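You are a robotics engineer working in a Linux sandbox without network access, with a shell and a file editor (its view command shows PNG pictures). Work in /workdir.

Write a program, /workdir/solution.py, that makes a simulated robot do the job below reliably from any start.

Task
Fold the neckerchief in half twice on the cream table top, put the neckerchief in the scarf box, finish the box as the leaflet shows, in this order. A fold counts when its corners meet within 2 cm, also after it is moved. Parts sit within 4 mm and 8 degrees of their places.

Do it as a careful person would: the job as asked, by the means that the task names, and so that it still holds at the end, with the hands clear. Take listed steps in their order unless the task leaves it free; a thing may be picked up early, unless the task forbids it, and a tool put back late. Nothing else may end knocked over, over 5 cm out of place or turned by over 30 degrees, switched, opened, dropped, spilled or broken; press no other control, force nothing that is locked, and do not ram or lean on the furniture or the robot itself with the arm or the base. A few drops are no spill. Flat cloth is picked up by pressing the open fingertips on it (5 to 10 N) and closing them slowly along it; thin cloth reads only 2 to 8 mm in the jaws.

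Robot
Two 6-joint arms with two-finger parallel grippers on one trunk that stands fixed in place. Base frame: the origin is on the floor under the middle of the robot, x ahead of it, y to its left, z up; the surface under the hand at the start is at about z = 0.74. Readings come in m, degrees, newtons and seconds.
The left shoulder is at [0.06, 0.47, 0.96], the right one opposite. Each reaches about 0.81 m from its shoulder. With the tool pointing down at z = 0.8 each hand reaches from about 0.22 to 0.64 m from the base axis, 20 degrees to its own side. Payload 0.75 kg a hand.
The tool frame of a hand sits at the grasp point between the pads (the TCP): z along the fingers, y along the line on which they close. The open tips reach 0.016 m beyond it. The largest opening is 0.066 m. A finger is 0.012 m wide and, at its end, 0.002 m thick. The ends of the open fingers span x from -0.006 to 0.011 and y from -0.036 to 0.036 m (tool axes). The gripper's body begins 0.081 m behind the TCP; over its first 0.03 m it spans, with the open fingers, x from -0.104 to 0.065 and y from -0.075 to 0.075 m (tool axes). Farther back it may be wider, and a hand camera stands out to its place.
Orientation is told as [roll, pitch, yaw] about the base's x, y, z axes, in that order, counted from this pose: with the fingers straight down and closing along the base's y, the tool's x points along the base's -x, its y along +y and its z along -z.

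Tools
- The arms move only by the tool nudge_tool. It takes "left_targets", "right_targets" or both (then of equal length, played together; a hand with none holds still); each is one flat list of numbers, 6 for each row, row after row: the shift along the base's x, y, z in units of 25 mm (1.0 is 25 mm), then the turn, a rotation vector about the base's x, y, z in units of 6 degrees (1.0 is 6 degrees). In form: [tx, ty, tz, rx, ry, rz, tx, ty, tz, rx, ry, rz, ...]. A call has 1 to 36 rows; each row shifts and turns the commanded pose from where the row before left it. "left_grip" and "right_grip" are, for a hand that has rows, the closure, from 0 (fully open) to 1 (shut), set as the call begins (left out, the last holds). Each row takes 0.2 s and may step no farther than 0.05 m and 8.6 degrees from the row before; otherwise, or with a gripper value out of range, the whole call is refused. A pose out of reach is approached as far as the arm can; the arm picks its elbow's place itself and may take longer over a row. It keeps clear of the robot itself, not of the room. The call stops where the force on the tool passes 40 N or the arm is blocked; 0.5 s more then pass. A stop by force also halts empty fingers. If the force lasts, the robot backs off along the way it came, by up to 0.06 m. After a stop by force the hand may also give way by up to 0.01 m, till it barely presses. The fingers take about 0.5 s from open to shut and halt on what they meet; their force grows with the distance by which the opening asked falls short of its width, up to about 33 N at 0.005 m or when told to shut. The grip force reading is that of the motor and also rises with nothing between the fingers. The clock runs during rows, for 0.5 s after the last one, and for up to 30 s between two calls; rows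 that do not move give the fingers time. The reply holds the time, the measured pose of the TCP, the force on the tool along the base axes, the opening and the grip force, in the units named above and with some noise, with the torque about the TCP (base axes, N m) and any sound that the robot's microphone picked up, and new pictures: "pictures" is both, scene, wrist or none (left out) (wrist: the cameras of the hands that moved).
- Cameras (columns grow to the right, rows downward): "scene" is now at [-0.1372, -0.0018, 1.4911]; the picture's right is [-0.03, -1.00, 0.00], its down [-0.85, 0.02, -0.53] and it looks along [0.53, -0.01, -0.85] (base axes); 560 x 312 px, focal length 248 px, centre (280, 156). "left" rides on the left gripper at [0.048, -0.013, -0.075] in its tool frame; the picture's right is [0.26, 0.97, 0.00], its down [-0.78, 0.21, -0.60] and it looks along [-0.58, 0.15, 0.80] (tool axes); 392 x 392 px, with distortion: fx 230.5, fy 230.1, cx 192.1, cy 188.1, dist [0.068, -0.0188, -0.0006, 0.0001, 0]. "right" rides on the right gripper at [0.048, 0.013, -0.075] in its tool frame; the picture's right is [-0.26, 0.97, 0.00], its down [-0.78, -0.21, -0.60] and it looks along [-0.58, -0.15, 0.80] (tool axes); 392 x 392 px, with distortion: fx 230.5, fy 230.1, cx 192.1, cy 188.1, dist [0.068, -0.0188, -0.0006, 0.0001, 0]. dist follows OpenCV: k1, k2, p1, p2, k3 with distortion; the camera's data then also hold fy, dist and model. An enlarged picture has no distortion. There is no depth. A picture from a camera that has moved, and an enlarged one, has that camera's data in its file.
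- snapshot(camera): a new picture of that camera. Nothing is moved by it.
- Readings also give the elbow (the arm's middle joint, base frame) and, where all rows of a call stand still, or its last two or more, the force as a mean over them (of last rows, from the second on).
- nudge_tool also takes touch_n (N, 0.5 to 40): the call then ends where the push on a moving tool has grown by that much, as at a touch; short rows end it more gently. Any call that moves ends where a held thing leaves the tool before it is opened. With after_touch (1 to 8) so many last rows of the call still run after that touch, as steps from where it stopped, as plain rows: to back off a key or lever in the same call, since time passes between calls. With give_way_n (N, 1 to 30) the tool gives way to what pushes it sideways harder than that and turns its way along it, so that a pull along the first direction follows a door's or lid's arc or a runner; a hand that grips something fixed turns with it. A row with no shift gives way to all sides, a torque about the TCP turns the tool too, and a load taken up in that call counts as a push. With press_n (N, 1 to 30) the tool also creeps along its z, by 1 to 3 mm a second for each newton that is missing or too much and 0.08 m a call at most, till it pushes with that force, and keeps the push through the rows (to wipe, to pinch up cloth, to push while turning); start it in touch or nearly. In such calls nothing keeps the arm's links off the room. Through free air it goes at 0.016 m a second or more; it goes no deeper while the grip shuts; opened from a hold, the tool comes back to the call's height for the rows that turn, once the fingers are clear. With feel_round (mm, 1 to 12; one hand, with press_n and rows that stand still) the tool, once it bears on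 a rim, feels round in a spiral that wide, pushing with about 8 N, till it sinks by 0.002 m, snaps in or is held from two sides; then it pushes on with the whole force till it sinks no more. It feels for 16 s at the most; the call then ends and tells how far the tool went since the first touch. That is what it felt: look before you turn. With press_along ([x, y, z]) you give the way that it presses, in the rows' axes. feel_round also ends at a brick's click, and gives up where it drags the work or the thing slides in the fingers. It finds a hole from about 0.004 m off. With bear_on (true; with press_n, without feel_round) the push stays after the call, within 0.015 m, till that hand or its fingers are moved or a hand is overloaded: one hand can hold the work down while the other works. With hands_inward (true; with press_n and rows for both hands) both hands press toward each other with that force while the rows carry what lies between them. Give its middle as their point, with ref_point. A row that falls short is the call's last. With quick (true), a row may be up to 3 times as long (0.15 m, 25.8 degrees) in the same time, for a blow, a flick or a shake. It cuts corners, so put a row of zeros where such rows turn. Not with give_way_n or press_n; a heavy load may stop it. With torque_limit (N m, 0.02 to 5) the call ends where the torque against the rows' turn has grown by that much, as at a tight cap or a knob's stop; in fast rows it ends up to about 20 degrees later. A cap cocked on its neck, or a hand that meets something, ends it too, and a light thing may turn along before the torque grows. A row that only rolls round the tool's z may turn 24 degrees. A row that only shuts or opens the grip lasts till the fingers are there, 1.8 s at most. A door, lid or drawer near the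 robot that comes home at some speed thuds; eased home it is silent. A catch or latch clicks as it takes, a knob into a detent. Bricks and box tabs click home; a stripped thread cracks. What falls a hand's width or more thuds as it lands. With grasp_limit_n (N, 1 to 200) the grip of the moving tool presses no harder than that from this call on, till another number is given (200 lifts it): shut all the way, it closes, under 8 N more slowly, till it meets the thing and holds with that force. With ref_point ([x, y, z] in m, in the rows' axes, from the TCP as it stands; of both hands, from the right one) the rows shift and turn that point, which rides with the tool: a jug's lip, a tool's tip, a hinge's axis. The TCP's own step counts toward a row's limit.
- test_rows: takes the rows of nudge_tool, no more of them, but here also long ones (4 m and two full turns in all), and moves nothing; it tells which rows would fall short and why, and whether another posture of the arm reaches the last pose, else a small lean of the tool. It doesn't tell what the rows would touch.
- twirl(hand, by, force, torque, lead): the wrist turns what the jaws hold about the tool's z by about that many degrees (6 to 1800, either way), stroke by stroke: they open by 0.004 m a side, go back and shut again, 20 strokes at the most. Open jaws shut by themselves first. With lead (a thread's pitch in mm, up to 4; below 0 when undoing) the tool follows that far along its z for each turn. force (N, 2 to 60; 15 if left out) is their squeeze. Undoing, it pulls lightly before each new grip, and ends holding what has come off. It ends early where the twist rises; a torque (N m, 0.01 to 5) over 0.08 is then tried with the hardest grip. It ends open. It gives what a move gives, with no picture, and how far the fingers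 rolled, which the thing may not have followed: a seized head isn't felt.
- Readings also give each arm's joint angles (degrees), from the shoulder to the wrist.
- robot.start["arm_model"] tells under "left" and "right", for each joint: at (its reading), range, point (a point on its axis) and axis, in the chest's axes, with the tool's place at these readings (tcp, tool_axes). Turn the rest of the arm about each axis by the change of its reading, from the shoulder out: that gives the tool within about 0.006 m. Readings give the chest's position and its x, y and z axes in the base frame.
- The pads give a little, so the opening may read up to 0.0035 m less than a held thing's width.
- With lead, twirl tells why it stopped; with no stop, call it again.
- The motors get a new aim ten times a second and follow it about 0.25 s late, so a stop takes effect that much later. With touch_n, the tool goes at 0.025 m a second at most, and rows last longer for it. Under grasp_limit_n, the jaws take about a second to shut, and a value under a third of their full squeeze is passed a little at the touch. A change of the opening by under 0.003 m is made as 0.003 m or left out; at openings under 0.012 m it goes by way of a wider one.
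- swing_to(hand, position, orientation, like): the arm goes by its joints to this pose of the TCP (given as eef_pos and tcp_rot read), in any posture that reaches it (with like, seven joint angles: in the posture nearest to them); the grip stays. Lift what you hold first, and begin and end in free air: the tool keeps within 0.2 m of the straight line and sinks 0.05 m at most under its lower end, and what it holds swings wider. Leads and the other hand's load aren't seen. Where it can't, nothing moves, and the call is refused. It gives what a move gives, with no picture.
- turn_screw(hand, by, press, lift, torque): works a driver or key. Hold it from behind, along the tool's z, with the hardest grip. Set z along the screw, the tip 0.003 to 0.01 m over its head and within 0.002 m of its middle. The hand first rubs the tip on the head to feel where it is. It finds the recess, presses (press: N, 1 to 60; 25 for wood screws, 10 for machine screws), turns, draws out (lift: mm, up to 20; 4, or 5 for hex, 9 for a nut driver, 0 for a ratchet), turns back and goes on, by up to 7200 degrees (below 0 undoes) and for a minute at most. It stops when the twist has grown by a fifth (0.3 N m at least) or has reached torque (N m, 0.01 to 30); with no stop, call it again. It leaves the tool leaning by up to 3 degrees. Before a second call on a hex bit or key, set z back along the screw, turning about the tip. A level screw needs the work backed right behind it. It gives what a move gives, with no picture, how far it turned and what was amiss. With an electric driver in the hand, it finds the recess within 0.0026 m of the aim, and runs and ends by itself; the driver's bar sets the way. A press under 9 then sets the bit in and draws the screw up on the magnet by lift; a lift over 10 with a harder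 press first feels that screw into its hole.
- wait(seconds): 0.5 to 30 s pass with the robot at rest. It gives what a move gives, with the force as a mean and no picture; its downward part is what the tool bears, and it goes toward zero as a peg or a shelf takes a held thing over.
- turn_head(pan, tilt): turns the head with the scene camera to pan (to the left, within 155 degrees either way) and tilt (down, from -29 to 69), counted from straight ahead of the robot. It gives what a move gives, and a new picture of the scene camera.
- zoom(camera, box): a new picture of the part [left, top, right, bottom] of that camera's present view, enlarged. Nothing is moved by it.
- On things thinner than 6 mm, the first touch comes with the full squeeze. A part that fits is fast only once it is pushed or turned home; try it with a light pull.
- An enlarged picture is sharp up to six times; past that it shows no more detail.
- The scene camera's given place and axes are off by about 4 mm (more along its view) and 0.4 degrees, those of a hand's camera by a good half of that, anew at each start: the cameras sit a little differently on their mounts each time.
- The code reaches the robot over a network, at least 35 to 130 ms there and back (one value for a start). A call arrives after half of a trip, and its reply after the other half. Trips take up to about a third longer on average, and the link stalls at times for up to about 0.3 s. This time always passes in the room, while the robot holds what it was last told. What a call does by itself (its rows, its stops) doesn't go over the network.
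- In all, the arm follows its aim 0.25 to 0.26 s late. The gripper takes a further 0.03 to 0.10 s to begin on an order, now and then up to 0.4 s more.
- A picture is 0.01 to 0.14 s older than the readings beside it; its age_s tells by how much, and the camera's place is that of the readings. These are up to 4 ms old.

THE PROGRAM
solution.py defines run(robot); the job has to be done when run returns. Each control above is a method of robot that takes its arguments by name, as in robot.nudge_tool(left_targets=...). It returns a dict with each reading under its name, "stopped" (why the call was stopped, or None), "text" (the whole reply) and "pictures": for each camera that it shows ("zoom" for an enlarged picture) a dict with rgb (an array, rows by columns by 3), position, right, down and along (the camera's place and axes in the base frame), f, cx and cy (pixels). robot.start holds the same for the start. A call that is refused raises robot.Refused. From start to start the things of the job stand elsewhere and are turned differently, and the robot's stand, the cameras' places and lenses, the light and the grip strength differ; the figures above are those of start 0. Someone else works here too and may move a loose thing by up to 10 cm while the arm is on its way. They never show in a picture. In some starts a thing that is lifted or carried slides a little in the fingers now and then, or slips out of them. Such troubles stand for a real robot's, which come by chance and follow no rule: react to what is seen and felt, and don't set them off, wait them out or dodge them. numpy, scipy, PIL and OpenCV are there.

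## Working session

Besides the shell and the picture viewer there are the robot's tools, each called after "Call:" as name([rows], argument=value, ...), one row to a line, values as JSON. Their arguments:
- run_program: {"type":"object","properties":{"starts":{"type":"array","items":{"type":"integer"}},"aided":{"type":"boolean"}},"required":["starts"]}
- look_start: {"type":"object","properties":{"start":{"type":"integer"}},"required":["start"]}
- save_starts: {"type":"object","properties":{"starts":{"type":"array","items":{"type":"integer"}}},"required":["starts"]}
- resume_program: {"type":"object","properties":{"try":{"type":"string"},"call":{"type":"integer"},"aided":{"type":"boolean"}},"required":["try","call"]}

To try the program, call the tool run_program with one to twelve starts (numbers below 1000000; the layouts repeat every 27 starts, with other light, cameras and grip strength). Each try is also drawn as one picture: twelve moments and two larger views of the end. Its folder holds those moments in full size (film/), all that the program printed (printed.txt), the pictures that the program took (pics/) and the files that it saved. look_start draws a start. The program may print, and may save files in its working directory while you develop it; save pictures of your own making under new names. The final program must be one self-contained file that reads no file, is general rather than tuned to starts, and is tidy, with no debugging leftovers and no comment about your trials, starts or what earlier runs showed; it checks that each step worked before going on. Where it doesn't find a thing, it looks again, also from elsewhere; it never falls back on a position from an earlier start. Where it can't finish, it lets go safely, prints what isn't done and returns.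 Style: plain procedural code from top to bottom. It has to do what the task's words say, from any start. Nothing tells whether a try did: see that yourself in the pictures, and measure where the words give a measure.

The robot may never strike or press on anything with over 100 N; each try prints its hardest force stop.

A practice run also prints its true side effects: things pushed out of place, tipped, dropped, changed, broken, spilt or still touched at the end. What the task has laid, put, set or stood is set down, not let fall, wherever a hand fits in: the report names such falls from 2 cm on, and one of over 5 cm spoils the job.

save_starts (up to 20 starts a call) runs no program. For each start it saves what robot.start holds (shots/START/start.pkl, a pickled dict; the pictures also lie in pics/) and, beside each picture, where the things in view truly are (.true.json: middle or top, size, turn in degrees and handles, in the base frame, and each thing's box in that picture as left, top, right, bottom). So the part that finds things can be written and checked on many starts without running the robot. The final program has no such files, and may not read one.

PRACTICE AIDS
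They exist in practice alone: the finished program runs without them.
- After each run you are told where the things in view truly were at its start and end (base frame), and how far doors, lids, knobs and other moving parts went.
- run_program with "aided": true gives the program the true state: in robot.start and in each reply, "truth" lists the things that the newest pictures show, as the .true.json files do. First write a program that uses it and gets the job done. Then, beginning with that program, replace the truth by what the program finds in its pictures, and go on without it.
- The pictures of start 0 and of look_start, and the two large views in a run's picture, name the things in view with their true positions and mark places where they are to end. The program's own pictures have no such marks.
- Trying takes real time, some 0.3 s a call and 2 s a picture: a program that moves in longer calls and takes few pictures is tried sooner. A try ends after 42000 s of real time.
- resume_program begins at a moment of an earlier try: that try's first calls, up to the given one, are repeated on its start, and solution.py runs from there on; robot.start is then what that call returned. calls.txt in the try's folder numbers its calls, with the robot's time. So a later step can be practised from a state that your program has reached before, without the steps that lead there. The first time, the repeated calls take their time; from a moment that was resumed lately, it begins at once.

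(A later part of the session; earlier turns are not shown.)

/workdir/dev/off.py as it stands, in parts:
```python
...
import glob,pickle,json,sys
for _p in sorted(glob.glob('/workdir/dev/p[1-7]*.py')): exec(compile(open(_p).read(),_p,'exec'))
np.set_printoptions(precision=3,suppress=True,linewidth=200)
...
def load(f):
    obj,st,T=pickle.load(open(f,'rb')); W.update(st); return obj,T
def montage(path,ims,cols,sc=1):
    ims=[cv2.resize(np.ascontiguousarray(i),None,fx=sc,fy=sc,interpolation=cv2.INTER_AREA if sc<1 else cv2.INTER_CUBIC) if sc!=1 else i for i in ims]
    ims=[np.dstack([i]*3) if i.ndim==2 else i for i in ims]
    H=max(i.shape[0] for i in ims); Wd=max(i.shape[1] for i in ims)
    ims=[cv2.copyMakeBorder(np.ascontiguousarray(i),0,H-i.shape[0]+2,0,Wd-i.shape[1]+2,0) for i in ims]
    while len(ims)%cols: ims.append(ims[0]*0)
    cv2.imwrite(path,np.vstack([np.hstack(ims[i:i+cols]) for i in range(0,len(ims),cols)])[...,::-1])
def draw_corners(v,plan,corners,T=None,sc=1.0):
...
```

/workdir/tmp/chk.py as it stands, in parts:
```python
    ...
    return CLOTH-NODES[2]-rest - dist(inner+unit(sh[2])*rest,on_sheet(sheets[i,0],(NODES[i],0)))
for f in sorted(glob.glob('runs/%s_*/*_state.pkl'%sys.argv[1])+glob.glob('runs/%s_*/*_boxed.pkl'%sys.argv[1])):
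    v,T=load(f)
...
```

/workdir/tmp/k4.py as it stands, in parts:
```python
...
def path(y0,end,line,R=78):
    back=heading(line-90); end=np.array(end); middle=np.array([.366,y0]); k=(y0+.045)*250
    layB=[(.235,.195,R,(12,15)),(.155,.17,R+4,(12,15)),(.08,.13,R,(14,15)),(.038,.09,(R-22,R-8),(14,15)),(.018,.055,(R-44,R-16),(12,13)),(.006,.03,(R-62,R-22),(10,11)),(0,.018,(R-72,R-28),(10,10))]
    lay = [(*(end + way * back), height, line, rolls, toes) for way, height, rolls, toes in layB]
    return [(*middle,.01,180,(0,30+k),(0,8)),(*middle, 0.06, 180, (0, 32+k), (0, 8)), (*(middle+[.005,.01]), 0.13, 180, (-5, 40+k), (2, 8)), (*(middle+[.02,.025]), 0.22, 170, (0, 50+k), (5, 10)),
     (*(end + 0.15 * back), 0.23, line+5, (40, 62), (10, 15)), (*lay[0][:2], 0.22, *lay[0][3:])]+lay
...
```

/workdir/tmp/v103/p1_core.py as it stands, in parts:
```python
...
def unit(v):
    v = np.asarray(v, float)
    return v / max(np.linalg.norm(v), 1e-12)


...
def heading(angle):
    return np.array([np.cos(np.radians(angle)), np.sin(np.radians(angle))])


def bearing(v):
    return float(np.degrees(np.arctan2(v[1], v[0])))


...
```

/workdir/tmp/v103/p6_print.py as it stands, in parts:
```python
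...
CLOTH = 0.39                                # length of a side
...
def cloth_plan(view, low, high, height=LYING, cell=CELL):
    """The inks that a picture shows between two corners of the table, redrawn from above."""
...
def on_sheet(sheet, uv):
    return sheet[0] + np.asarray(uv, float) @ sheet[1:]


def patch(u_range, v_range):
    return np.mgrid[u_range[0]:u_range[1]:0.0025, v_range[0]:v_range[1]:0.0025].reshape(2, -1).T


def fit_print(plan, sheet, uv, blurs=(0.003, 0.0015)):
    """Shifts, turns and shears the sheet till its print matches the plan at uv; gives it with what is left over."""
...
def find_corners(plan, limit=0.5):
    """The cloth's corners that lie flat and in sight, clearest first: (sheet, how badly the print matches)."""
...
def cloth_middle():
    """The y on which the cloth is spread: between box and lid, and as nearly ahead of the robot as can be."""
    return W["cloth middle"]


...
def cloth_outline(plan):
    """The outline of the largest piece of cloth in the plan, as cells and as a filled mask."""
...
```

View /workdir/tmp/a.png

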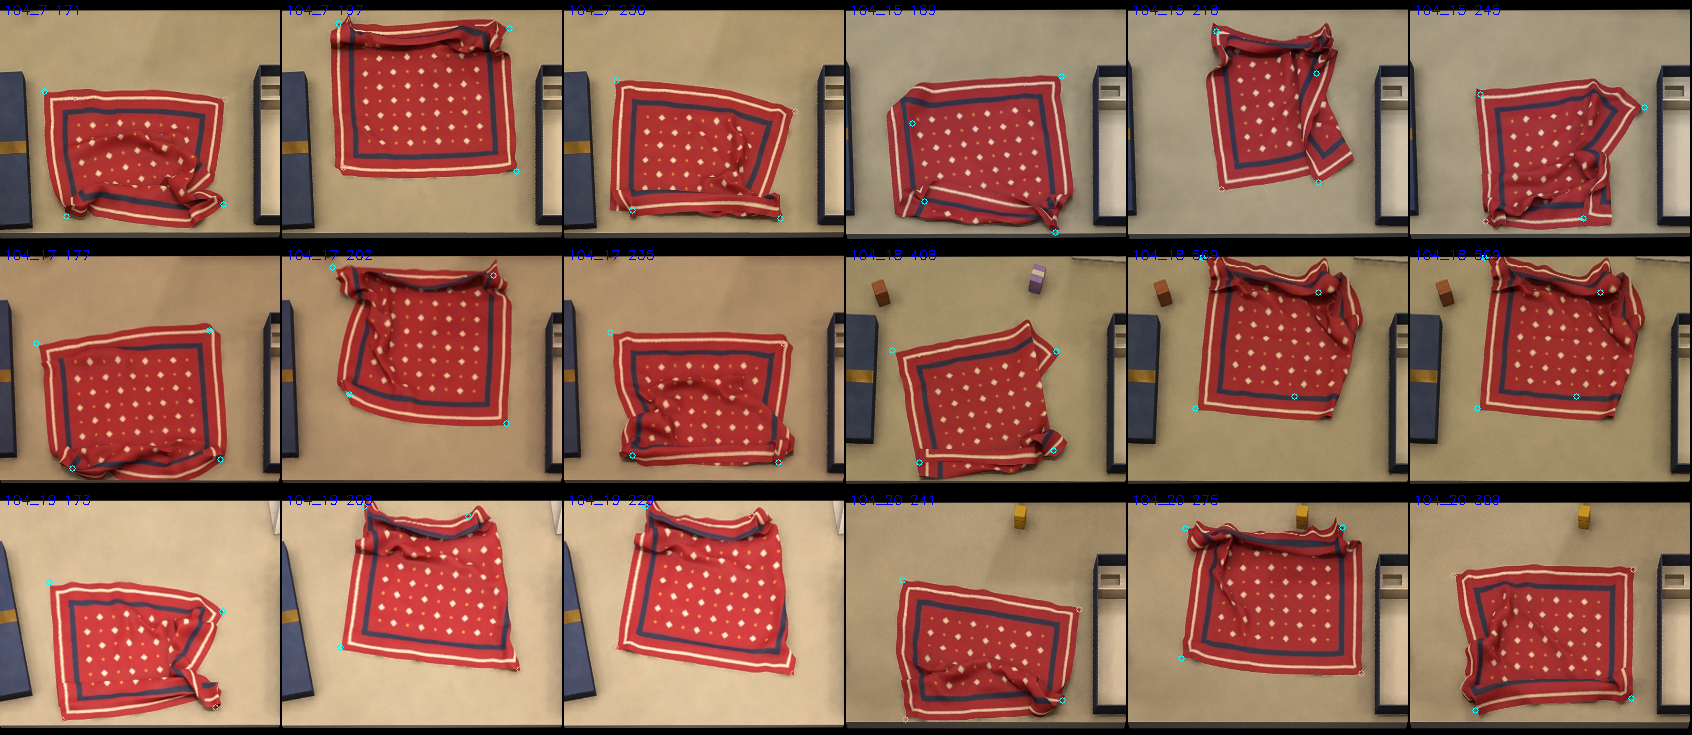

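```bash
cd /workdir
cat > tmp/bord.py <<'E'
import sys,time; sys.path.insert(0,'/workdir/dev')
from off import *
BORDER_PATCH = patch((CLOTH / 2 - 0.026, CLOTH / 2 + 0.026), (0.006, 0.058))
def find_borders(plan):
    outline = plan["low"] + cloth_outline(plan)[0] * plan["cell"]
    found = []
    for k in range(0, len(outline), 7):
        along = unit(outline[(k + 9) % len(outline)] - outline[k - 9])
        inward = heading(bearing(along) + 90)
        sheet, miss = fit_print(plan, np.array([outline[k] - CLOTH / 2 * along, along, inward]), BORDER_PATCH)
        if abs((on_sheet(sheet, (CLOTH / 2, 0)) - outline[k]) @ inward) < 0.006:
            found.append((sheet, miss))
    return found
ims=[]
for d in sorted(glob.glob('/workdir/runs/104_*')+glob.glob('/workdir/runs/095_*')):
    F=sorted([f for f in glob.glob(d+'/*_state.pkl') if 'mark' not in f],key=lambda f:int(f.split('/')[-1].split('_')[0]))
    if not F: continue
    v,T=load(F[0]); y=cloth_middle(); plan=cloth_plan(v,np.array([.26,y-.26]),np.array([.64,y+.16]))
    t=time.time(); B=find_borders(plan); t=time.time()-t; C=find_corners(plan,.6); sc=1.0
    im=draw_corners(v,plan,C,T,sc); c=.0015/sc
    def px(p): q=(np.asarray(p)[:2]-plan['low'])/c; return (int(im.shape[1]-1-q[1]),int(im.shape[0]-1-q[0]))
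    for sh,m in B:
        if m<.45: cv2.circle(im,px(on_sheet(sh,(CLOTH/2,0))),2,(0,255,0) if m<.2 else (255,255,0) if m<.3 else (0,0,255),-1)
    cv2.putText(im,d.split('/')[-1],(3,14),0,.45,(0,0,255),1); ims.append(im)
print(t)
montage('/workdir/tmp/a.png',ims,6)
E
python3 tmp/bord.py
```

```text
0.7640020847320557
```

View /workdir/tmp/a.png

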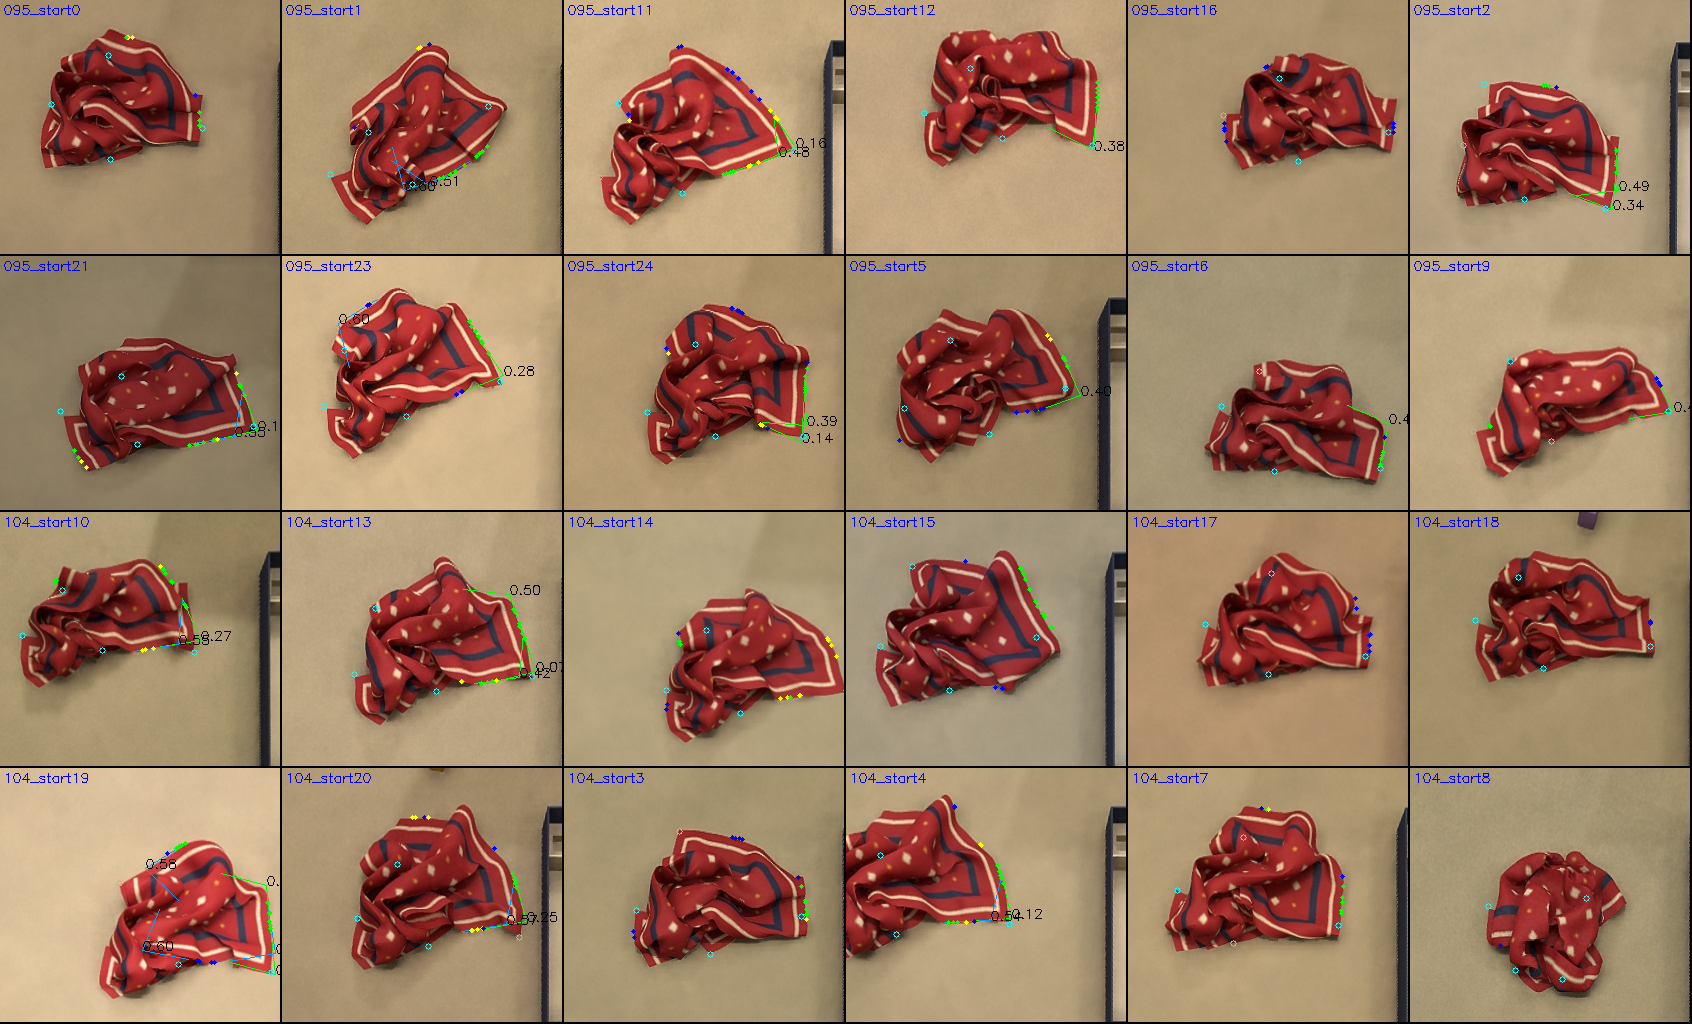

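```bash
cd /workdir; cat dev/ed.py dev/build.py dev/mock.py; sed -n 1,171p dev/p3_see.py
```

```text
def sub(path,pairs):
    path='/workdir/dev/'+path; s=open(path).read()
    for a,b in pairs:
        if isinstance(a,tuple):
            i=s.index(a[0]); j=s.index(a[1],i) if a[1] else len(s); s=s[:i]+b+s[j:]
        else:
            assert a in s,a; s=s.replace(a,b)
    open(path,'w').write(s)
"""build.py main_file [mark.pkl] : concatenates dev/p*.py + main into solution.py"""
import sys,glob,zlib,base64,pickle
parts=sorted(glob.glob('/workdir/dev/p[1-7]*.py'))+['/workdir/dev/p8_dev.py']
src=''.join(open(p).read() for p in parts)
st={}
for f in sys.argv[2:]:
    b=open(f,'rb').read(); s,n=pickle.loads(b); print(f.split('/')[-2],'resume at call',n)
    s={k:v for k,v in s.items() if k!='overview'}; s['reply']={k:v for k,v in s['reply'].items() if k!='pictures'}
    st[tuple(s['reply']['left_joint angles'])+(s['reply']['time_s'],)]=base64.b64encode(zlib.compress(pickle.dumps((s,n)))).decode()
src+="STATE = %r\n"%st+open("/workdir/dev/x_util.py").read()+open(sys.argv[1]).read()
compile(src,'solution.py','exec')
open('/workdir/solution.py','w').write(src)
"""dry run: python3 dev/mock.py mark.pkl  (runs solution.py on an ideal kinematic robot; pictures are stale)"""
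import sys,os,pickle,glob; import numpy as np
os.makedirs('/workdir/tmp/mock',exist_ok=True); f=os.path.abspath(sys.argv[1]); os.chdir('/workdir/tmp/mock')
G={}; exec(compile(open('/workdir/solution.py').read(),'solution.py','exec'),G); W=G['W']
s,n=pickle.load(open(f,'rb')); R=G['Rotation']
def pic(v):
    T=v['given']; return dict(rgb=v['rgb'],position=T[:3,3],right=T[:3,0],down=T[:3,1],along=T[:3,2],f=v['f'][0],cx=v['centre'][0],cy=v['centre'][1])
P=pic(s['overview'])
class Mock:
    class Refused(Exception): pass
    def __init__(m): m.start=dict(s['reply'],pictures={}); m.r=m.start
    def out(m,**p): m.r=dict(m.r,stopped=None,text='',truth=None,pictures=p); return m.r
    def snapshot(m,camera): return m.out(**{camera:P})
    def zoom(m,camera,box): return m.out(zoom=P)
    def wait(m,seconds): return m.out()
    def nudge_tool(m,**k):
        r=m.r=dict(m.r)
        for h in G['HANDS']:
            if h+'_targets' not in k: continue
            rows=np.reshape(k[h+'_targets'],(-1,6)); lim=3 if k.get('quick') else 1
            assert len(rows)<=36 and np.linalg.norm(rows[:,:3],axis=1).max()<=2*lim and np.linalg.norm(rows[:,3:],axis=1).max()<=1.433*lim,('refused',np.abs(rows).max(0))
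            q=G['read_joints'](h,r); T=G['chain'](h,q)[0]; T[:3,3]=T[:3,3]; d=np.array(r[h+'_eef_pos'])-T[:3,3]; qs=[q]
            for row in rows:
                T=G['frame'](T[:3,3]+row[:3]*.025,G['turn'](np.radians(6*row[3:]))@T[:3,:3])
                for j in (0,):
                    q2=G['solve_arm'](h,W[h]['base']@T,q,-5)
                if q2 is None: print('MOCK short row',h,T[:3,3]); break
                q=q2; qs.append(q)
            jump=np.degrees(np.abs(np.diff(qs,axis=0))).max(0) if len(qs)>1 else 0
            if np.max(jump)>25 or len(sys.argv)>2 and np.max(jump)>1: print('MOCK',G['CALLS'][0],h,'rows',len(rows),'q',np.degrees(q).round(),'step',np.round(jump))
            T=G['chain'](h,q)[0]; a=list(r[h+'_joint angles'])
            for i,j in enumerate(G['JOINTS']): a[j]=float(np.degrees(q[i]))
            r[h+'_joint angles']=a; r[h+'_eef_pos']=T[:3,3]+d*0; r[h+'_tcp_rot']=R.from_matrix(T[:3,:3]@G['FINGERS_DOWN']).as_euler('xyz',degrees=True)
            if h+'_grip' in k: r[h+'_grip_width']=max(.066*(1-k[h+'_grip']),.0032)
        return m.out(**({'left':P,'right':P} if k.get('pictures') else {}))
G['MOCK']=True; G['run'](Mock()); L=open('log.txt').read()
print(L[L.index('EXC'):][-600:] if 'EXC' in L else 'ok')


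# ---------------------------------------------------------------- finding the gifts

# In the leaflet's order: the body's size, its redness and blueness, the hues (directions in the plane of these
# two) that it shows in light and shade, and its pocket's place across the box.
GIFTS = {
    "scent bottle": ((0.0385, 0.0205, 0.024), (0.36, 0.19), (-5, 48), 0.0905),
    "cedar block": ((0.0265, 0.0265, 0.031), (0.44, -0.27), (-52, -15), 0.0428),
    "ring case": ((0.0295, 0.0295, 0.030), (-0.50, -0.14), (160, 245), -0.0010),
    "guest soap": ((0.036, 0.026, 0.028), (0.15, 0.50), (45, 95), -0.0490),
    "lip balm": ((0.023, 0.023, 0.029), (0.17, -1.10), (-92, -66), -0.0945),
}
SEAMS = {"ring case": 0.0185, "lip balm": 0.0185}
POCKET_ROW, POCKET_TOP, POCKET_FLOOR = 0.123, 0.016, 0.004
ROUNDING = 0.002                            # radius of the gifts' edges
COMPASS = np.array([heading(angle) for angle in range(0, 360, 10)])


def gift_mask(view, name):
    """The pixels that have the gift's colour."""
    if "colour" not in view:
        view["colour"] = colour(view, blur=0.6)
    red, blue, _ = view["colour"]
    _, own, (first, last), _ = GIFTS[name]
    share = np.hypot(red, blue) / np.linalg.norm(own)
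    mask = ((np.degrees(np.arctan2(blue, red)) - first) % 360 < last - first) & (share > 0.4) & (share < 1.8)
    if name == "scent bottle":              # red cloth next to white looks pink
        mask &= cv2.dilate((red > 0.72).astype(np.uint8), np.ones((5, 5))) == 0
    return cv2.morphologyEx(mask.astype(np.uint8), cv2.MORPH_OPEN, cv2.getStructuringElement(cv2.MORPH_CROSS, (3, 3)))


def pixel_size(view, point):
    return dist(view["T"][:3, 3], point) / view["f"][0]


def gift_patches(view, name):
    """Patches of the gift's colour and of about its size, likeliest first: (score, xy, pixels)."""
    size, own = GIFTS[name][:2]
    mask = gift_mask(view, name)
    band = (0.014 if name == "guest soap" else 0.005) / pixel_size(view, on_level(view, view["centre"], 0.02))
    count, labels = cv2.connectedComponents(cv2.dilate(mask, np.ones((int(np.clip(band, 3, 45)),) * 2)))
    patches = []
    for label in range(1, count):
        rows, columns = np.nonzero((labels == label) & (mask > 0))
        if len(rows) < 12:
            continue
        pixels = np.c_[columns, rows] + 0.5
        xy = on_level(view, pixels.mean(0), size[2] / 2)[:2]
        whole = project(view, apply(flat_frame([*xy, 20]), block(*size[:2], 0, size[2])))
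        areas = [cv2.contourArea(cv2.convexHull(p.astype(np.float32))) for p in (pixels, whole)]
        off = dist([np.median(part[rows, columns]) for part in view["colour"][:2]], own)
        if 0.2 < areas[0] / areas[1] < 1.5 and len(rows) > 0.4 * areas[0] and off < 0.25:
            patches.append((abs(np.log(areas[0] / areas[1] / 0.85)) + 5 * off, xy, pixels))
    return sorted(patches, key=lambda patch: patch[0])


def spread_of(view, points, rounding=0.0):
    """How far the picture of these points reaches in each direction, in pixels."""
    return (project(view, points) @ COMPASS.T).max(0) + rounding / pixel_size(view, points.mean(0))


def gift_misses(view, size, T, pixels):
    """By how much a gift's outline in the picture passes that of its model at the frame T."""
    core = block(size[0] - 2 * ROUNDING, size[1] - 2 * ROUNDING, ROUNDING, size[2] - ROUNDING)
    seen = (pixels @ COMPASS.T).max(0) + 0.5
    return (seen - spread_of(view, apply(T, core), ROUNDING)) * pixel_size(view, T[:3, 3])


def lenient(misses):
    """Misses in millimetres, weighted so that a hidden part of an outline counts for little."""
    mm = misses * 1000
    return np.where(mm > 0, np.sqrt(2 * (np.hypot(1, mm) - 1)), -0.7 * np.sqrt(np.log1p((mm / 0.7) ** 2)))


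def fit_gift(view, size, xy, pixels, height=0.0):
    """The place (x, y, yaw of the long side) that explains a patch best, and how badly it does."""
    fits = [least_squares(lambda p: lenient(gift_misses(view, size, flat_frame(p, height), pixels)), [*xy, yaw],
                          x_scale=[1e-3, 1e-3, 3.0], max_nfev=20)
            for yaw in range(0, 90 if size[0] == size[1] else 180, 30)]
    best = min(fits, key=lambda fit: fit.cost)
    return best.x, float(np.sqrt(np.mean(best.fun ** 2)))


def table_middle():
    """The y of the middle of the free part of the table, between the box and the lid."""
    return W["middle"]


def survey():
    """With the hands out of the way: notes where the box, the lid, the cloth and the gifts are."""
    park(*HANDS)
    look()
    for name in ("lid", "box"):
        place = find_carton(name, W["overview"])
        if place is not None and dist(place[:2], W[name][:2]) > 0.012 and (name == "lid" or dist(W["lid"][:2], W["box"][:2]) > 0.25):
            place = locate_carton(name)[0]
            W[name] = W[name] if place is None else place
    y = table_middle()
    found, cloth = {}, []
    for side in (1, -1):
        view = look_at([above((x, y + side * across), 0.0) for x in (0.22, 0.8) for across in (-0.03, 0.68)])
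        for name in GIFTS:
            for score, xy, _ in gift_patches(view, name):
                if 0.17 < xy[0] < 0.85 and abs(xy[1] - y) < 0.72:
                    on_lid = dist(xy, W["lid"][:2]) < 0.2 and clearance([above(xy, 0.0)], carton_blocks("lid")) < 0.01
                    found.setdefault(name, []).append((score + 2 * on_lid + 8 * max(xy[0] - 0.78, 0), tuple(xy)))
        rgb, seen = plan_of(view, (0.2, y - 0.7), (0.8, y + 0.7), 0.01, 0.005)
        cloth.append(seen & cloth_red(view, rgb))
    W["gifts"] = {name: np.array(min(places)[1]) for name, places in found.items() if min(places)[0] < 2.9}
    cover = cv2.resize((cloth[0] | cloth[1]).astype(np.float32), None, fx=0.25, fy=0.25, interpolation=cv2.INTER_AREA)
    W["cloth"] = np.argwhere(cover > 0.2) * 0.02 + [0.208, y - 0.692]


def cloth_red(view, rgb=None):
    red, blue, _ = colour(view, rgb, 0.6)
    return (red > 0.58) & (blue > -0.08)


def support(view, pixels):
    """The height of what a gift seen at these pixels stands on (the lid, the box's insert or floor, the table), and its xy."""
    for name, height, start in (("lid", LID_HIGH, -1.0), ("box", POCKET_TOP, POCKET_ROW - 0.029), ("box", 0.011, -1.0)):
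        xy = on_level(view, pixels.mean(0), height + 0.014)[:2]
        local = apply(np.linalg.inv(flat_frame(W[name])), [*xy, 0])[:2]
        if local[0] > start and (abs(local) < SHAPES[name][0, :2]).all():
            return height, xy
    return 0.0, on_level(view, pixels.mean(0), 0.014)[:2]


def stances(name):
    """The gift's size and its own frame (z toward its top): as it stands, as it lies with its top along x, and upside down."""
    length, width, high = GIFTS[name][0]
    on_side = (high, length, width), frame([-high / 2, 0, width / 2], [[0, 0, 1], [1, 0, 0], [0, 1, 0]])
    on_end = (high, width, length), frame([-high / 2, 0, length / 2], [[0, 0, 1], [0, 1, 0], [-1, 0, 0]])
    on_top = (length, width, high), frame([0, 0, high], FINGERS_DOWN)
    return [((length, width, high), np.eye(4)), on_side] + [on_end] * (length != width) + [on_top] * (name in SEAMS)


def top_shows(view, name, own):
    """How clearly the cap, or the seam under the gift's lid, shows where it is due for this frame of the gift: 0 to 1."""
    (length, width, _), (red, blue, light) = GIFTS[name][0], view["colour"]
    if name == "scent bottle":
        return float(np.mean(sample(blue, project(view, apply(own, block(0.006, 0.006, 0.028, 0.032)))) < -0.3))
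    if name not in SEAMS:
        return 0.0
    eye, marks = apply(np.linalg.inv(own), view["T"][:3, 3]), []
    for face in COMPASS[::9]:
        if unit(eye)[:2] @ face > 0.25:
            line = face * width / 2 + np.linspace(-0.3, 0.3, 9)[:, None] * width * face[::-1]
            image = red if name == "ring case" else -light
            profile = np.array([sample(image, project(view, apply(own, np.c_[line, np.full(9, z)]))).mean()
                                for z in SEAMS[name] + np.arange(-0.005, 0.0051, 0.0005)])
            marks.append((profile[6:-6] - np.maximum(profile[:-12], profile[12:])).max())
    return float(np.clip(max(marks, default=0) / 0.1, 0, 1))


def gift_in(view, name, near, within):
    """The gift as this picture shows it within some distance of `near`, or None."""
    fits = []
    for _, _, pixels in gift_patches(view, name)[:3]:
        height, xy = support(view, pixels)
        for lying, (size, own) in enumerate(stances(name) if dist(xy, near[:2]) < within else []):
            fitted, miss = fit_gift(view, size, xy, pixels, height)
            for yaw in range(0, 360 if lying else 1, 90 if abs(size[0] - size[1]) < 0.002 else 180):
                place = fitted + [0, 0, yaw]
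                doubt = miss - 0.6 * top_shows(view, name, flat_frame(place, height) @ own) + 0.35 * (lying > 0)
                fits.append({"name": name, "size": size, "place": place, "height": height, "lying": lying > 0, "miss": miss, "doubt": doubt})
    gift = min((fit for fit in fits if fit["miss"] < (2.5 if fit["height"] else 1.4)), key=lambda fit: fit["doubt"], default=None)
    note("gift_in", name, view["camera"], gift and (gift["place"], gift["height"], "LYING" * gift["lying"], "%.2f" % gift["miss"]))
    W["fits"] = fits  # DEV
    return gift
```

```bash
cd /workdir; sed -n 1,452p dev/p4_gifts.py
```

```text
# ---------------------------------------------------------------- room for the hands

PLATE = [-0.325, 0.0, 0.0, 0.5, 1.0, 0.11]  # blocks: x, y, yaw, half length, half width, height


def carton_blocks(name):
    length, width, _ = SHAPES[name][0]
    if name == "box":
        return np.array([[*W["box"], length, width, BOX_HIGH]])
    return np.array([[*W["lid"], length, width, LID_HIGH], [*W["lid"], 0.04, 0.07, 0.052]])


def box_parts():
    """The box's four walls and the insert with the pockets."""
    length, width, _ = SHAPES["box"][0]
    parts = [(x, 0, 0.002, width, BOX_HIGH) for x in (-length, length)] + [(0, y, length, 0.002, BOX_HIGH) for y in (-width, width)]
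    parts += [(POCKET_ROW, 0, 0.029, width, POCKET_TOP - 0.003)]
    return np.array([[*apply(flat_frame(W["box"]), [x, y, 0])[:2], W["box"][2], *rest] for x, y, *rest in parts])


def blocks_but(*skipped):
    """All that stands in the way, but for the named things."""
    blocks = [[PLATE]] + [carton_blocks(name) for name in SHAPES if name not in skipped]
    blocks += [[[*xy, 0, 0.017, 0.017, 0.035]] for name, xy in W["gifts"].items() if name not in skipped]
    blocks += [[[*xy, 0, 0.01, 0.01, W["cloth high"]]] for xy in W["cloth"] if "cloth" not in skipped]
    return np.vstack(blocks)


def clearance(points, blocks):
    """The least distance from the points to the blocks; below zero inside one."""
    d = np.asarray(points)[:, None] - np.c_[blocks[:, :2], W["table"] + blocks[:, 5]]
    c, s = heading(blocks[:, 2])
    out = np.stack([abs(d[..., 0] * c + d[..., 1] * s) - blocks[:, 3],
                    abs(d[..., 1] * c - d[..., 0] * s) - blocks[:, 4], d[..., 2]], -1)
    return float((np.linalg.norm(np.maximum(out, 0), axis=-1) + np.minimum(out.max(-1), 0)).min())


def gripper_points(T, width):
    fingers = [[x, side * (width / 2 + 0.002 + 0.3 * back), TIP - back] for back in (0, 0.012, 0.025, 0.045, 0.07)
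               for side in (-1, 1) for x in (-0.006 - 0.1 * back, 0.008 + 0.1 * back)]
    body = [[x, y, -0.081] for x, y in ((0.02, -0.075), (0.02, 0.075), (-0.02, -0.075), (-0.02, 0.075),
                                        (0.06, -0.02), (0.06, 0.02), (0.03, 0.0))]
    return apply(T, fingers + body + [[-0.104, -0.03, -0.105], [-0.104, 0.03, -0.105]])


def touch_down(hand, force=3.0, **options):
    return still([hand], 4, press_n=force, press_along=[0, 0, -1], **options)


def lift(hands, by, **options):
    return glide({hand: [shifted(pose(hand), UP * by)] for hand in hands}, step=0.015, **options)


def back_off(hand, by):
    """Draws the fingers back along their own line."""
    glide({hand: [shifted(pose(hand), -by * pose(hand)[:3, 2])]}, step=0.015)


def sink(hand, goal, stalls):
    """Lowers the hand in short steps straight over its goal, till it is there or has stalled so many times in a row.

    Steps that never go back up keep the joints' friction, and with it the hand's place, steady.
    """
    lags = []
    for _ in range(45):
        if pose(hand)[2, 3] < goal[2, 3] or len(lags) == stalls:
            break
        aim = between(pose(hand), goal, 0.6)
        aim[2, 3] = pose(hand)[2, 3] - 0.003
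        glide({hand: [aim]}, rest=1)
        lag = pose(hand)[2, 3] - aim[2, 3]
        lags = lags + [lag] if lag > 0.0017 else []
        note("  sink", (pose(hand) - goal)[:3, 3] * 1000, W["reply"][hand + "_ft_force"])
    if lags:
        nudge({hand: [[0, 0, sum(lags), 0, 0, 0]]})


def release(hand, by=0.016):
    still([hand], 3, {hand: min(opening(hand) + by, JAWS)})
    back_off(hand, 0.06)


def set_down(hand, goal):
    """Lowers what the hand holds till it stands, with the tool at about this pose, and lets go."""
    for room in (0.02, 0.012, 0.005):
        if pose(hand)[2, 3] > goal[2, 3] + room + 0.002:
            glide({hand: [shifted(goal, UP * room)]}, step=0.008, rest=1)
    sink(hand, shifted(goal, -0.006 * UP), 2)
    note("set down", (pose(hand) - goal)[:3, 3] * 1000)
    release(hand)


def unload():
    """Sets down, straight under the hands, a gift or the lid that they still hold."""
    for hand in HANDS:
        if opening(hand) > 0.015 and W["reply"][hand + "_gripper_force"] > 5:
            sink(hand, shifted(pose(hand), UP * (W["table"] + 0.008 - tips(hand)[2])), 3)
            release(hand)


def over_all(hand, goal, **options):
    """Takes the empty hand to a pose by a way that passes over everything on the table."""
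    for T in (pose(hand), goal):
        short = W["table"] + 0.11 - apply(T, [0, 0, TIP])[2]
        high = shifted(T, UP * short)
        if short > 0.01 and reaches(hand, high):
            swing({hand: high}, step=0.035)
    swing({hand: goal}, step=0.03, **options)


# ---------------------------------------------------------------- the gifts

GIFT_SQUEEZE = 15


def grip_pose(gift, grip):
    """The tool's pose on a gift; grip: the yaw from the gift's own, the lean, and the height over the gift's foot."""
    yaw, lean, height = grip
    point = apply(flat_frame(gift["place"], gift["height"]), [0.003 * gift["lying"], 0, height + 0.00014 * abs(lean)])
    return tool_pose(point, gift["place"][2] + yaw, lean, depth=TIP - 0.003)


def grip_width(gift, grip):
    return gift["size"][0 if round(grip[0] / 90) % 2 else 1]


def pose_cost(hand, T, width, blocks, room):
    """How awkward a pose over the table is; None if the hand cannot take it and come to it along its fingers."""
    q, points = solve_arm(hand, T), gripper_points(T, width)
    if q is None or points[:, 2].min() < W["table"] or not reaches(hand, shifted(T, -0.06 * T[:3, 2])) or not reaches(hand, shifted(T, UP * 0.04)):
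        return None
    return 0.4 * abs(q[5]) + 300 * max(room - clearance(points, blocks), 0)


def plan_grip(hand, gift, turns, leans, heights):
    """The best grip among these turns, leans and heights, with its cost; the grip is None if there is none."""
    place, best = gift["place"], (None, np.inf)
    blocks = np.vstack([blocks_but(gift["name"], "box", *["cloth"] * (gift["height"] > 0)), box_parts()])
    for yaw in turns:
        for height in heights:
            for lean in leans:
                grip = yaw, lean if abs(wrap(place[2] + yaw - outward(hand, place))) < 90 else -lean, height
                cost = pose_cost(hand, grip_pose(gift, grip), grip_width(gift, grip) + 0.02, blocks, 0.006)
                if cost is not None:
                    best = min(best, (grip, cost + lean / 20 + abs(wrap(yaw, 90)) / 10 + 20 * (height - heights[0])), key=lambda choice: choice[1])
                    break
    return best


def any_grip(hand, gift):
    return plan_grip(hand, gift, range(0, 360, 15), range(0, 61, 6), (0.01, 0.017) if gift["height"] else (0.01,))


def holds(hand, width):
    return width - 0.005 < opening(hand) < width + 0.003


def take_gift(hand, gift, grip):
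    """Looks at the gift from close by and grips it. Gives the gift's frame in the tool's, or None."""
    size, place, width = gift["size"], gift["place"], grip_width(gift, grip)
    T = grip_pose(gift, grip)
    over_all(hand, shifted(T, -0.06 * T[:3, 2]), grips={hand: JAWS}, rest=2, pictures="wrist")
    view = hand_view(hand)
    fits = [fit_gift(view, size, place[:2], pixels, gift["height"]) for _, xy, pixels in gift_patches(view, gift["name"])[:3]
            if dist(xy, place[:2]) < 0.02 + 2 * gift["height"]]
    seen, miss = min(fits, key=lambda fit: fit[1], default=(place, np.inf))
    turned = wrap(seen[2] - place[2], 90 if abs(size[0] - size[1]) < 0.002 else 180)
    note("close", gift["name"], (seen - place) * [1000, 1000, 0], turned, miss)
    if miss > (2.5 if gift["height"] else 1.4) or abs(turned) > 20 or dist(seen[:2], place[:2]) > 0.015:
        return None
    place = np.r_[seen[:2], place[2] + turned]
    T = grip_pose({**gift, "place": place}, grip)
    near = shifted(T, -0.03 * T[:3, 2])
    glide({hand: [near]}, step=0.015, rest=1, grips={hand: width + 0.02 + 0.0004 * abs(wrap(grip[0], 90))})
    settle({hand: near})
    glide({hand: [T]}, step=0.01, rest=1)
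    if gap(pose(hand), T)[0] < 0.009:
        settle({hand: T}, 0.0015)
    note("at grip", (pose(hand) - T)[:3, 3] * 1000)
    still([hand], 5, {hand: 0}, grasp_limit_n=GIFT_SQUEEZE)
    note("gripped", opening(hand), W["reply"][hand + "_gripper_force"], (pose(hand) - T)[:3, 3] * 1000)
    if opening(hand) < min(size) - 0.006:
        release(hand, width + 0.02)
        return None
    if holds(hand, width):                  # the jaws have turned it square to themselves, and centred it
        place[2] += wrap(grip[0], 90)
    held = np.linalg.inv(pose(hand)) @ flat_frame(place, gift["height"])
    held[1, 3] = 0.0
    return held


def low_path(hand, gift, held, now, goal):
    """Poses that carry a gift level from the frame `now` to just over its goal (x, y, yaw), no higher than need be."""
    size, blocks = gift["size"], blocks_but(gift["name"])
    start = np.r_[now[:2, 3], bearing(now[:, 0])]
    roll = [wrap(bearing(np.cross((flat_frame(place) @ np.linalg.inv(held))[:3, 1], UP)) - outward(hand, place))
            for place in (start, goal)]
    spin = roll[1] - roll[0] + outward(hand, goal) - outward(hand, start)
    count = int(max(dist(start[:2], goal[:2]) / 0.02, abs(spin) / 7)) + 2
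    places = np.linspace(start, [goal[0], goal[1], start[2] + spin], count)
    heights = []
    for place in places:
        points = np.vstack([apply(flat_frame(place), block(*size[:2], 0, 0.01)),
                            gripper_points(flat_frame(place) @ np.linalg.inv(held), size[0])])
        height = 0.014
        while height < 0.12 and clearance(points + UP * height, blocks) < 0.014:
            height += 0.005
        heights.append(height)
    heights = [max(height - 0.012 * max(abs(i - k) - 1, 0) for k, height in enumerate(heights)) for i in range(count)]
    return [flat_frame(place, height) @ np.linalg.inv(held) for place, height in zip(places, heights)]


def carry_gift(hand, gift, held, goal):
    """Carries the gift to just over its goal; False if it has left the fingers."""
    path = low_path(hand, gift, held, pose(hand) @ held, goal)
    for poses in (path[:1], path[1:]):
        glide({hand: poses}, step=0.021, rest=1)
        if opening(hand) < min(gift["size"]) - 0.006:
            return False
        settle({hand: poses[-1]}, 0.005, 1)
    if gap(pose(hand), path[-1])[0] > 0.02:
        raise Trouble(f"the way of the {gift['name']} is blocked")
    return True


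def righting(T, gift, spin):
    """Poses from the grip T on that lift a lying gift, turn its top up and hold it where it then stands."""
    middle, across = above(gift["place"], gift["size"][2] / 2), np.append(heading(gift["place"][2] + 90), 0)
    steps = [(0, 0.034), *((t, 0.034) for t in np.linspace(0.2, 1, 5)), (1, gift["size"][0] / 2)]
    return [frame(above(middle, height), turn(UP * np.radians(spin * t)) @ turn(-across * np.pi / 2 * t)) @ shifted(T, -middle)
            for t, height in steps]


def plan_righting(gift):
    """(hand, grip, spin) by which a lying gift can be stood on its foot where it is; None if there is none."""
    blocks = blocks_but(gift["name"])
    for spin in (0, 35, -35, 70, -70):
        for hand in HANDS[::-1]:
            for grip in ((0, -39, 0.009), (180, 51, 0.009), (0, -33, 0.009), (180, 57, 0.009)):
                T = grip_pose(gift, grip)
                path = [shifted(T, -0.06 * T[:3, 2]), T, *righting(T, gift, spin)]
                path.append(shifted(path[-1], -0.06 * path[-1][:3, 2]))
                if reaches(hand, *path) and min(clearance(gripper_points(T, gift["size"][1] + 0.02), blocks) for T in path) > 0.015:
                    return hand, grip, spin
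    return None


def stand_up(gift, hand, grip, spin):
    held = take_gift(hand, gift, grip)
    if held is not None:
        T = pose(hand) @ held
        *path, goal = righting(pose(hand), {**gift, "place": np.r_[T[:2, 3], bearing(T[:, 0])]}, spin)
        glide({hand: path}, step=0.012, rest=1)
        if opening(hand) > min(gift["size"]) - 0.006:
            set_down(hand, goal)


def free_spot(hand, gift, grip, price, suits):
    """The place on bare table, clear of all else, to which the hand can carry the gift at the lowest price(xy)."""
    blocks, y = blocks_but(gift["name"]), table_middle()
    spots = [(price(xy), xy) for xy in np.mgrid[0.26 + ahead():0.63:0.02, y - 0.6:y + 0.61:0.02].reshape(2, -1).T
             if 0.24 < dist(xy, shoulder(hand)[:2]) < 0.68]
    spots = [(cost + 60 * max(0.06 - room, 0), xy) for cost, xy in spots if cost < np.inf
             for room in [clearance([above(xy, 0.0)], blocks)] if room > 0.035]
    now = flat_frame(gift["place"] + [0, 0, wrap(grip[0], 90)], gift["height"])
    held = np.linalg.inv(grip_pose(gift, grip)) @ now
    choices = []
    for cost, xy in sorted(spots, key=lambda spot: spot[0])[:40]:
        for yaw in range(0, 360, 45):
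            awkward = pose_cost(hand, flat_frame([*xy, yaw]) @ np.linalg.inv(held), max(gift["size"]) + 0.016, blocks, 0.015)
            if awkward is not None:
                choices.append((cost + awkward, (*xy, yaw)))
    for _, goal in sorted(choices)[:120]:
        if suits({**gift, "place": np.array(goal), "height": 0.0}) and reaches(hand, *low_path(hand, gift, held, now, goal), margin=1.0):
            return np.array(goal)
    return None


def move_gift(hand, gift, price, suits=bool):
    """Moves a gift to a free spot of the table; False if there is no way to."""
    grip = any_grip(hand, gift)[0]
    goal = None if grip is None else free_spot(hand, gift, grip, price, suits)
    note("move", hand, gift["name"], gift["place"], grip, goal)
    if goal is None:
        return False
    held = take_gift(hand, gift, grip)
    if held is not None and carry_gift(hand, gift, held, goal):
        set_down(hand, flat_frame(goal) @ np.linalg.inv(held))
    return True


def locate_gift(name):
    """A gift that the last survey has found, from closer by; None if it is not there."""
    xy = W["gifts"].get(name)
    return None if xy is None else gift_in(look_at([above(xy, 0.015)], 0.04), name, xy, 0.035)


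def search_gift(name):
    """Looks with the hands' cameras for a gift that the head camera does not show."""
    for hand, xy in (("right", W["box"][:2] + [0.12, 0.0]), ("right", W["box"][:2] + [-0.05, 0.1]), ("left", W["lid"][:2] + [0.1, 0.0]),
                     ("left", (0.45, cloth_middle()))):
        poses = (aimed_pose(hand, above(xy, 0.0), outward(hand, xy), lean, 0.34) for lean in (15, 30, 0, 45))
        T = next((T for T in poses if reaches(hand, T)), None)
        if T is not None:
            swing({hand: T}, rest=2, pictures="wrist", grips={hand: JAWS})
            gift = gift_in(hand_view(hand), name, xy, 0.3)
            park(hand)
            if gift is not None:
                return gift
    return None


def in_cloth_zone(xy, margin=0.0):
    """Whether the cloth passes here as it is spread, folded and drawn into the box."""
    x, y = xy[0] - margin, xy[1]
    return (x < 0.69 and abs(y - cloth_middle()) < 0.29 + margin) or (x < W["box"][0] + 0.25 and W["box"][1] - 0.05 - margin < y < cloth_middle())


def clear_the_table():
    """Moves the gifts that stand where the cloth is to be spread to one side."""
    stays = []
    for attempt in range(14):
        survey()
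        inside = [name for name, xy in W["gifts"].items() if in_cloth_zone(xy) and stays.count(name) < 2]
        if not inside:
            return
        name = min(inside, key=lambda name: (stays.count(name), W["gifts"][name][0]))
        gift = locate_gift(name)
        hands = [] if gift is None else sorted(HANDS, key=lambda hand: any_grip(hand, gift)[1] + 1.5 * (hand == "left"))
        if not any(move_gift(hand, gift, lambda xy: np.inf if in_cloth_zone(xy, 0.03) else
                             3 * dist(xy, gift["place"][:2]) + 20 * max(dist(xy, shoulder(hand)[:2]) - 0.53, 0)) for hand in hands):
            stays.append(name)


def pocket_place(name):
    return np.r_[apply(flat_frame(W["box"]), [POCKET_ROW, GIFTS[name][3], 0])[:2], W["box"][2] + 90]


def push_home(hand, held, goal, rim, home):
    """Sets what the hand holds over its seat, whose rim and floor are at these heights, and pushes it in."""
    def height():
        return (pose(hand) @ held)[2, 3] - W["table"]

    def seat(height):
        return flat_frame(goal, height) @ np.linalg.inv(held)

    def off(tag):  # DEV
        T = np.linalg.inv(flat_frame(goal)) @ pose(hand) @ held  # DEV
        note(tag, T[:3, 3] * 1000, np.degrees(turn_of(T[:3, :3])), W["reply"][hand + "_ft_force"], opening(hand))  # DEV
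    for room in (0.022, 0.015, 0.009):
        glide({hand: [seat(min(rim + room, height() - 0.002))]}, step=0.008, rest=1)
    off("over")
    sink(hand, seat(home - 0.003), 3)
    off("sunk")
    if abs(height() - rim) < 0.003:
        still([hand], 5, press_n=8, feel_round=4)
        off("felt")
        sink(hand, seat(home - 0.003), 3)
        off("sunk")
    return height() < home + 0.006


def seat_gift(gift, grip):
    """Takes the gift with upright fingers and pushes it into its pocket; puts it back if it won't go in."""
    hand, name = "right", gift["name"]
    held = take_gift(hand, gift, grip)
    if held is not None and not holds(hand, grip_width(gift, grip)):
        release(hand)
    elif held is not None:
        goal = np.r_[pocket_place(name)[:2], W["box"][2] + (90 if name == "scent bottle" else 0) - grip[0]]
        if carry_gift(hand, gift, held, goal) and push_home(hand, held, goal, POCKET_TOP, POCKET_FLOOR):
            release(hand, 0.008)
        elif opening(hand) > min(gift["size"]) - 0.006 and carry_gift(hand, gift, held, gift["place"]):
            set_down(hand, flat_frame(gift["place"]) @ np.linalg.inv(held))


def press_down(name):
    """Pushes with shut fingertips on a gift that stands too high in its pocket."""
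    top = GIFTS[name][0][2] + POCKET_FLOOR + 0.009 * (name == "scent bottle")
    goal = tool_pose(above(pocket_place(name), top), W["box"][2])
    over_all("right", shifted(goal, UP * 0.05), grips={"right": 0.004})
    for room in (0.033, 0.024, 0.016):
        glide({"right": [shifted(goal, UP * room)]}, step=0.01, rest=1)
    sink("right", shifted(goal, -0.003 * UP), 3)
    note("pressed down", name, (pose("right") - goal)[:3, 3] * 1000)
    back_off("right", 0.06)


def off_seat(view, name):
    """How far from down in its pocket the head camera shows a gift; one that stands too high seems to lie farther off."""
    length, width, high = GIFTS[name][0]
    pocket, sunk, least = pocket_place(name), POCKET_TOP - 0.002, np.inf
    for _, xy, pixels in gift_patches(view, name)[:2]:
        if dist(xy, pocket[:2]) < 0.04:
            place, miss = fit_gift(view, (length, width, high + POCKET_FLOOR - sunk), xy, pixels, sunk)
            note("seated?", name, (place - pocket) * [1000, 1000, 1], miss)
            least = min(least, dist(place[:2], pocket[:2]) + 0.003 * (miss > 1.3))
    return least


def forward_gift(name):
    """Takes a gift one step nearer to its pocket: onto its foot, to where the right hand reaches it upright, or in."""
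    def near(x, y, weight):
        return lambda xy: weight * dist(xy, (x + ahead(), y))
    survey()
    gift = locate_gift(name) or search_gift(name)
    if gift is None:
        return
    if gift["height"] == 0 and gift["lying"]:
        way = plan_righting(gift)
        note("righting", name, way)
        if way is not None:
            return stand_up(gift, *way)
    elif gift["height"] == 0:
        turns = (0, 90, 180, 270) if gift["size"][0] == gift["size"][1] else (0, 180) if name == "scent bottle" else (90, 270)
        grip, cost = plan_grip("right", gift, turns, [0], [0.017])
        note("pack", name, gift["place"], grip, cost)
        if cost < 2.0:
            return seat_gift(gift, grip)
    costs = {hand: any_grip(hand, gift)[1] for hand in HANDS}
    for hand in HANDS[::-1] if costs["right"] < max(3.0, costs["left"]) else HANDS:
        if gift["lying"] and move_gift(hand, gift, near(0.36, W["box"][1] + 0.3, 5), plan_righting):
            return
        if move_gift(hand, gift, near(0.42, W["box"][1] + 0.22, 5) if hand == "right" else near(0.33, -0.02, 15)):
            return


def pack_gifts():
    """Puts the gifts into their pockets in the leaflet's order, till all of them are seen there."""
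    steps = {name: [] for name in GIFTS}
    for attempt in range(60):
        try:
            park(*HANDS)
            box = locate_carton("box")[0]
            W["box"] = W["box"] if box is None else box
            view = look_at([above(pocket_place(name), 0.025) for name in GIFTS], 0.035)
            offs = {name: off_seat(view, name) for name in GIFTS}
            loose = [name for name in GIFTS if offs[name] > 0.003]
            name = next((name for name in loose if len(steps[name]) < 11), None)
            if name is None:
                break
            wedged = offs[name] < 0.012 and steps[name][-2:] != [press_down] * 2
            steps[name].append(press_down if wedged else forward_gift)
            note("GIFT", name, steps[name][-1].__name__)
            steps[name][-1](name)
        except (Trouble, W["robot"].Refused) as trouble:
            note("TROUBLE", trouble, where())
            unload()
    if loose:
        raise Trouble("not in its pocket: " + ", ".join(loose))
```

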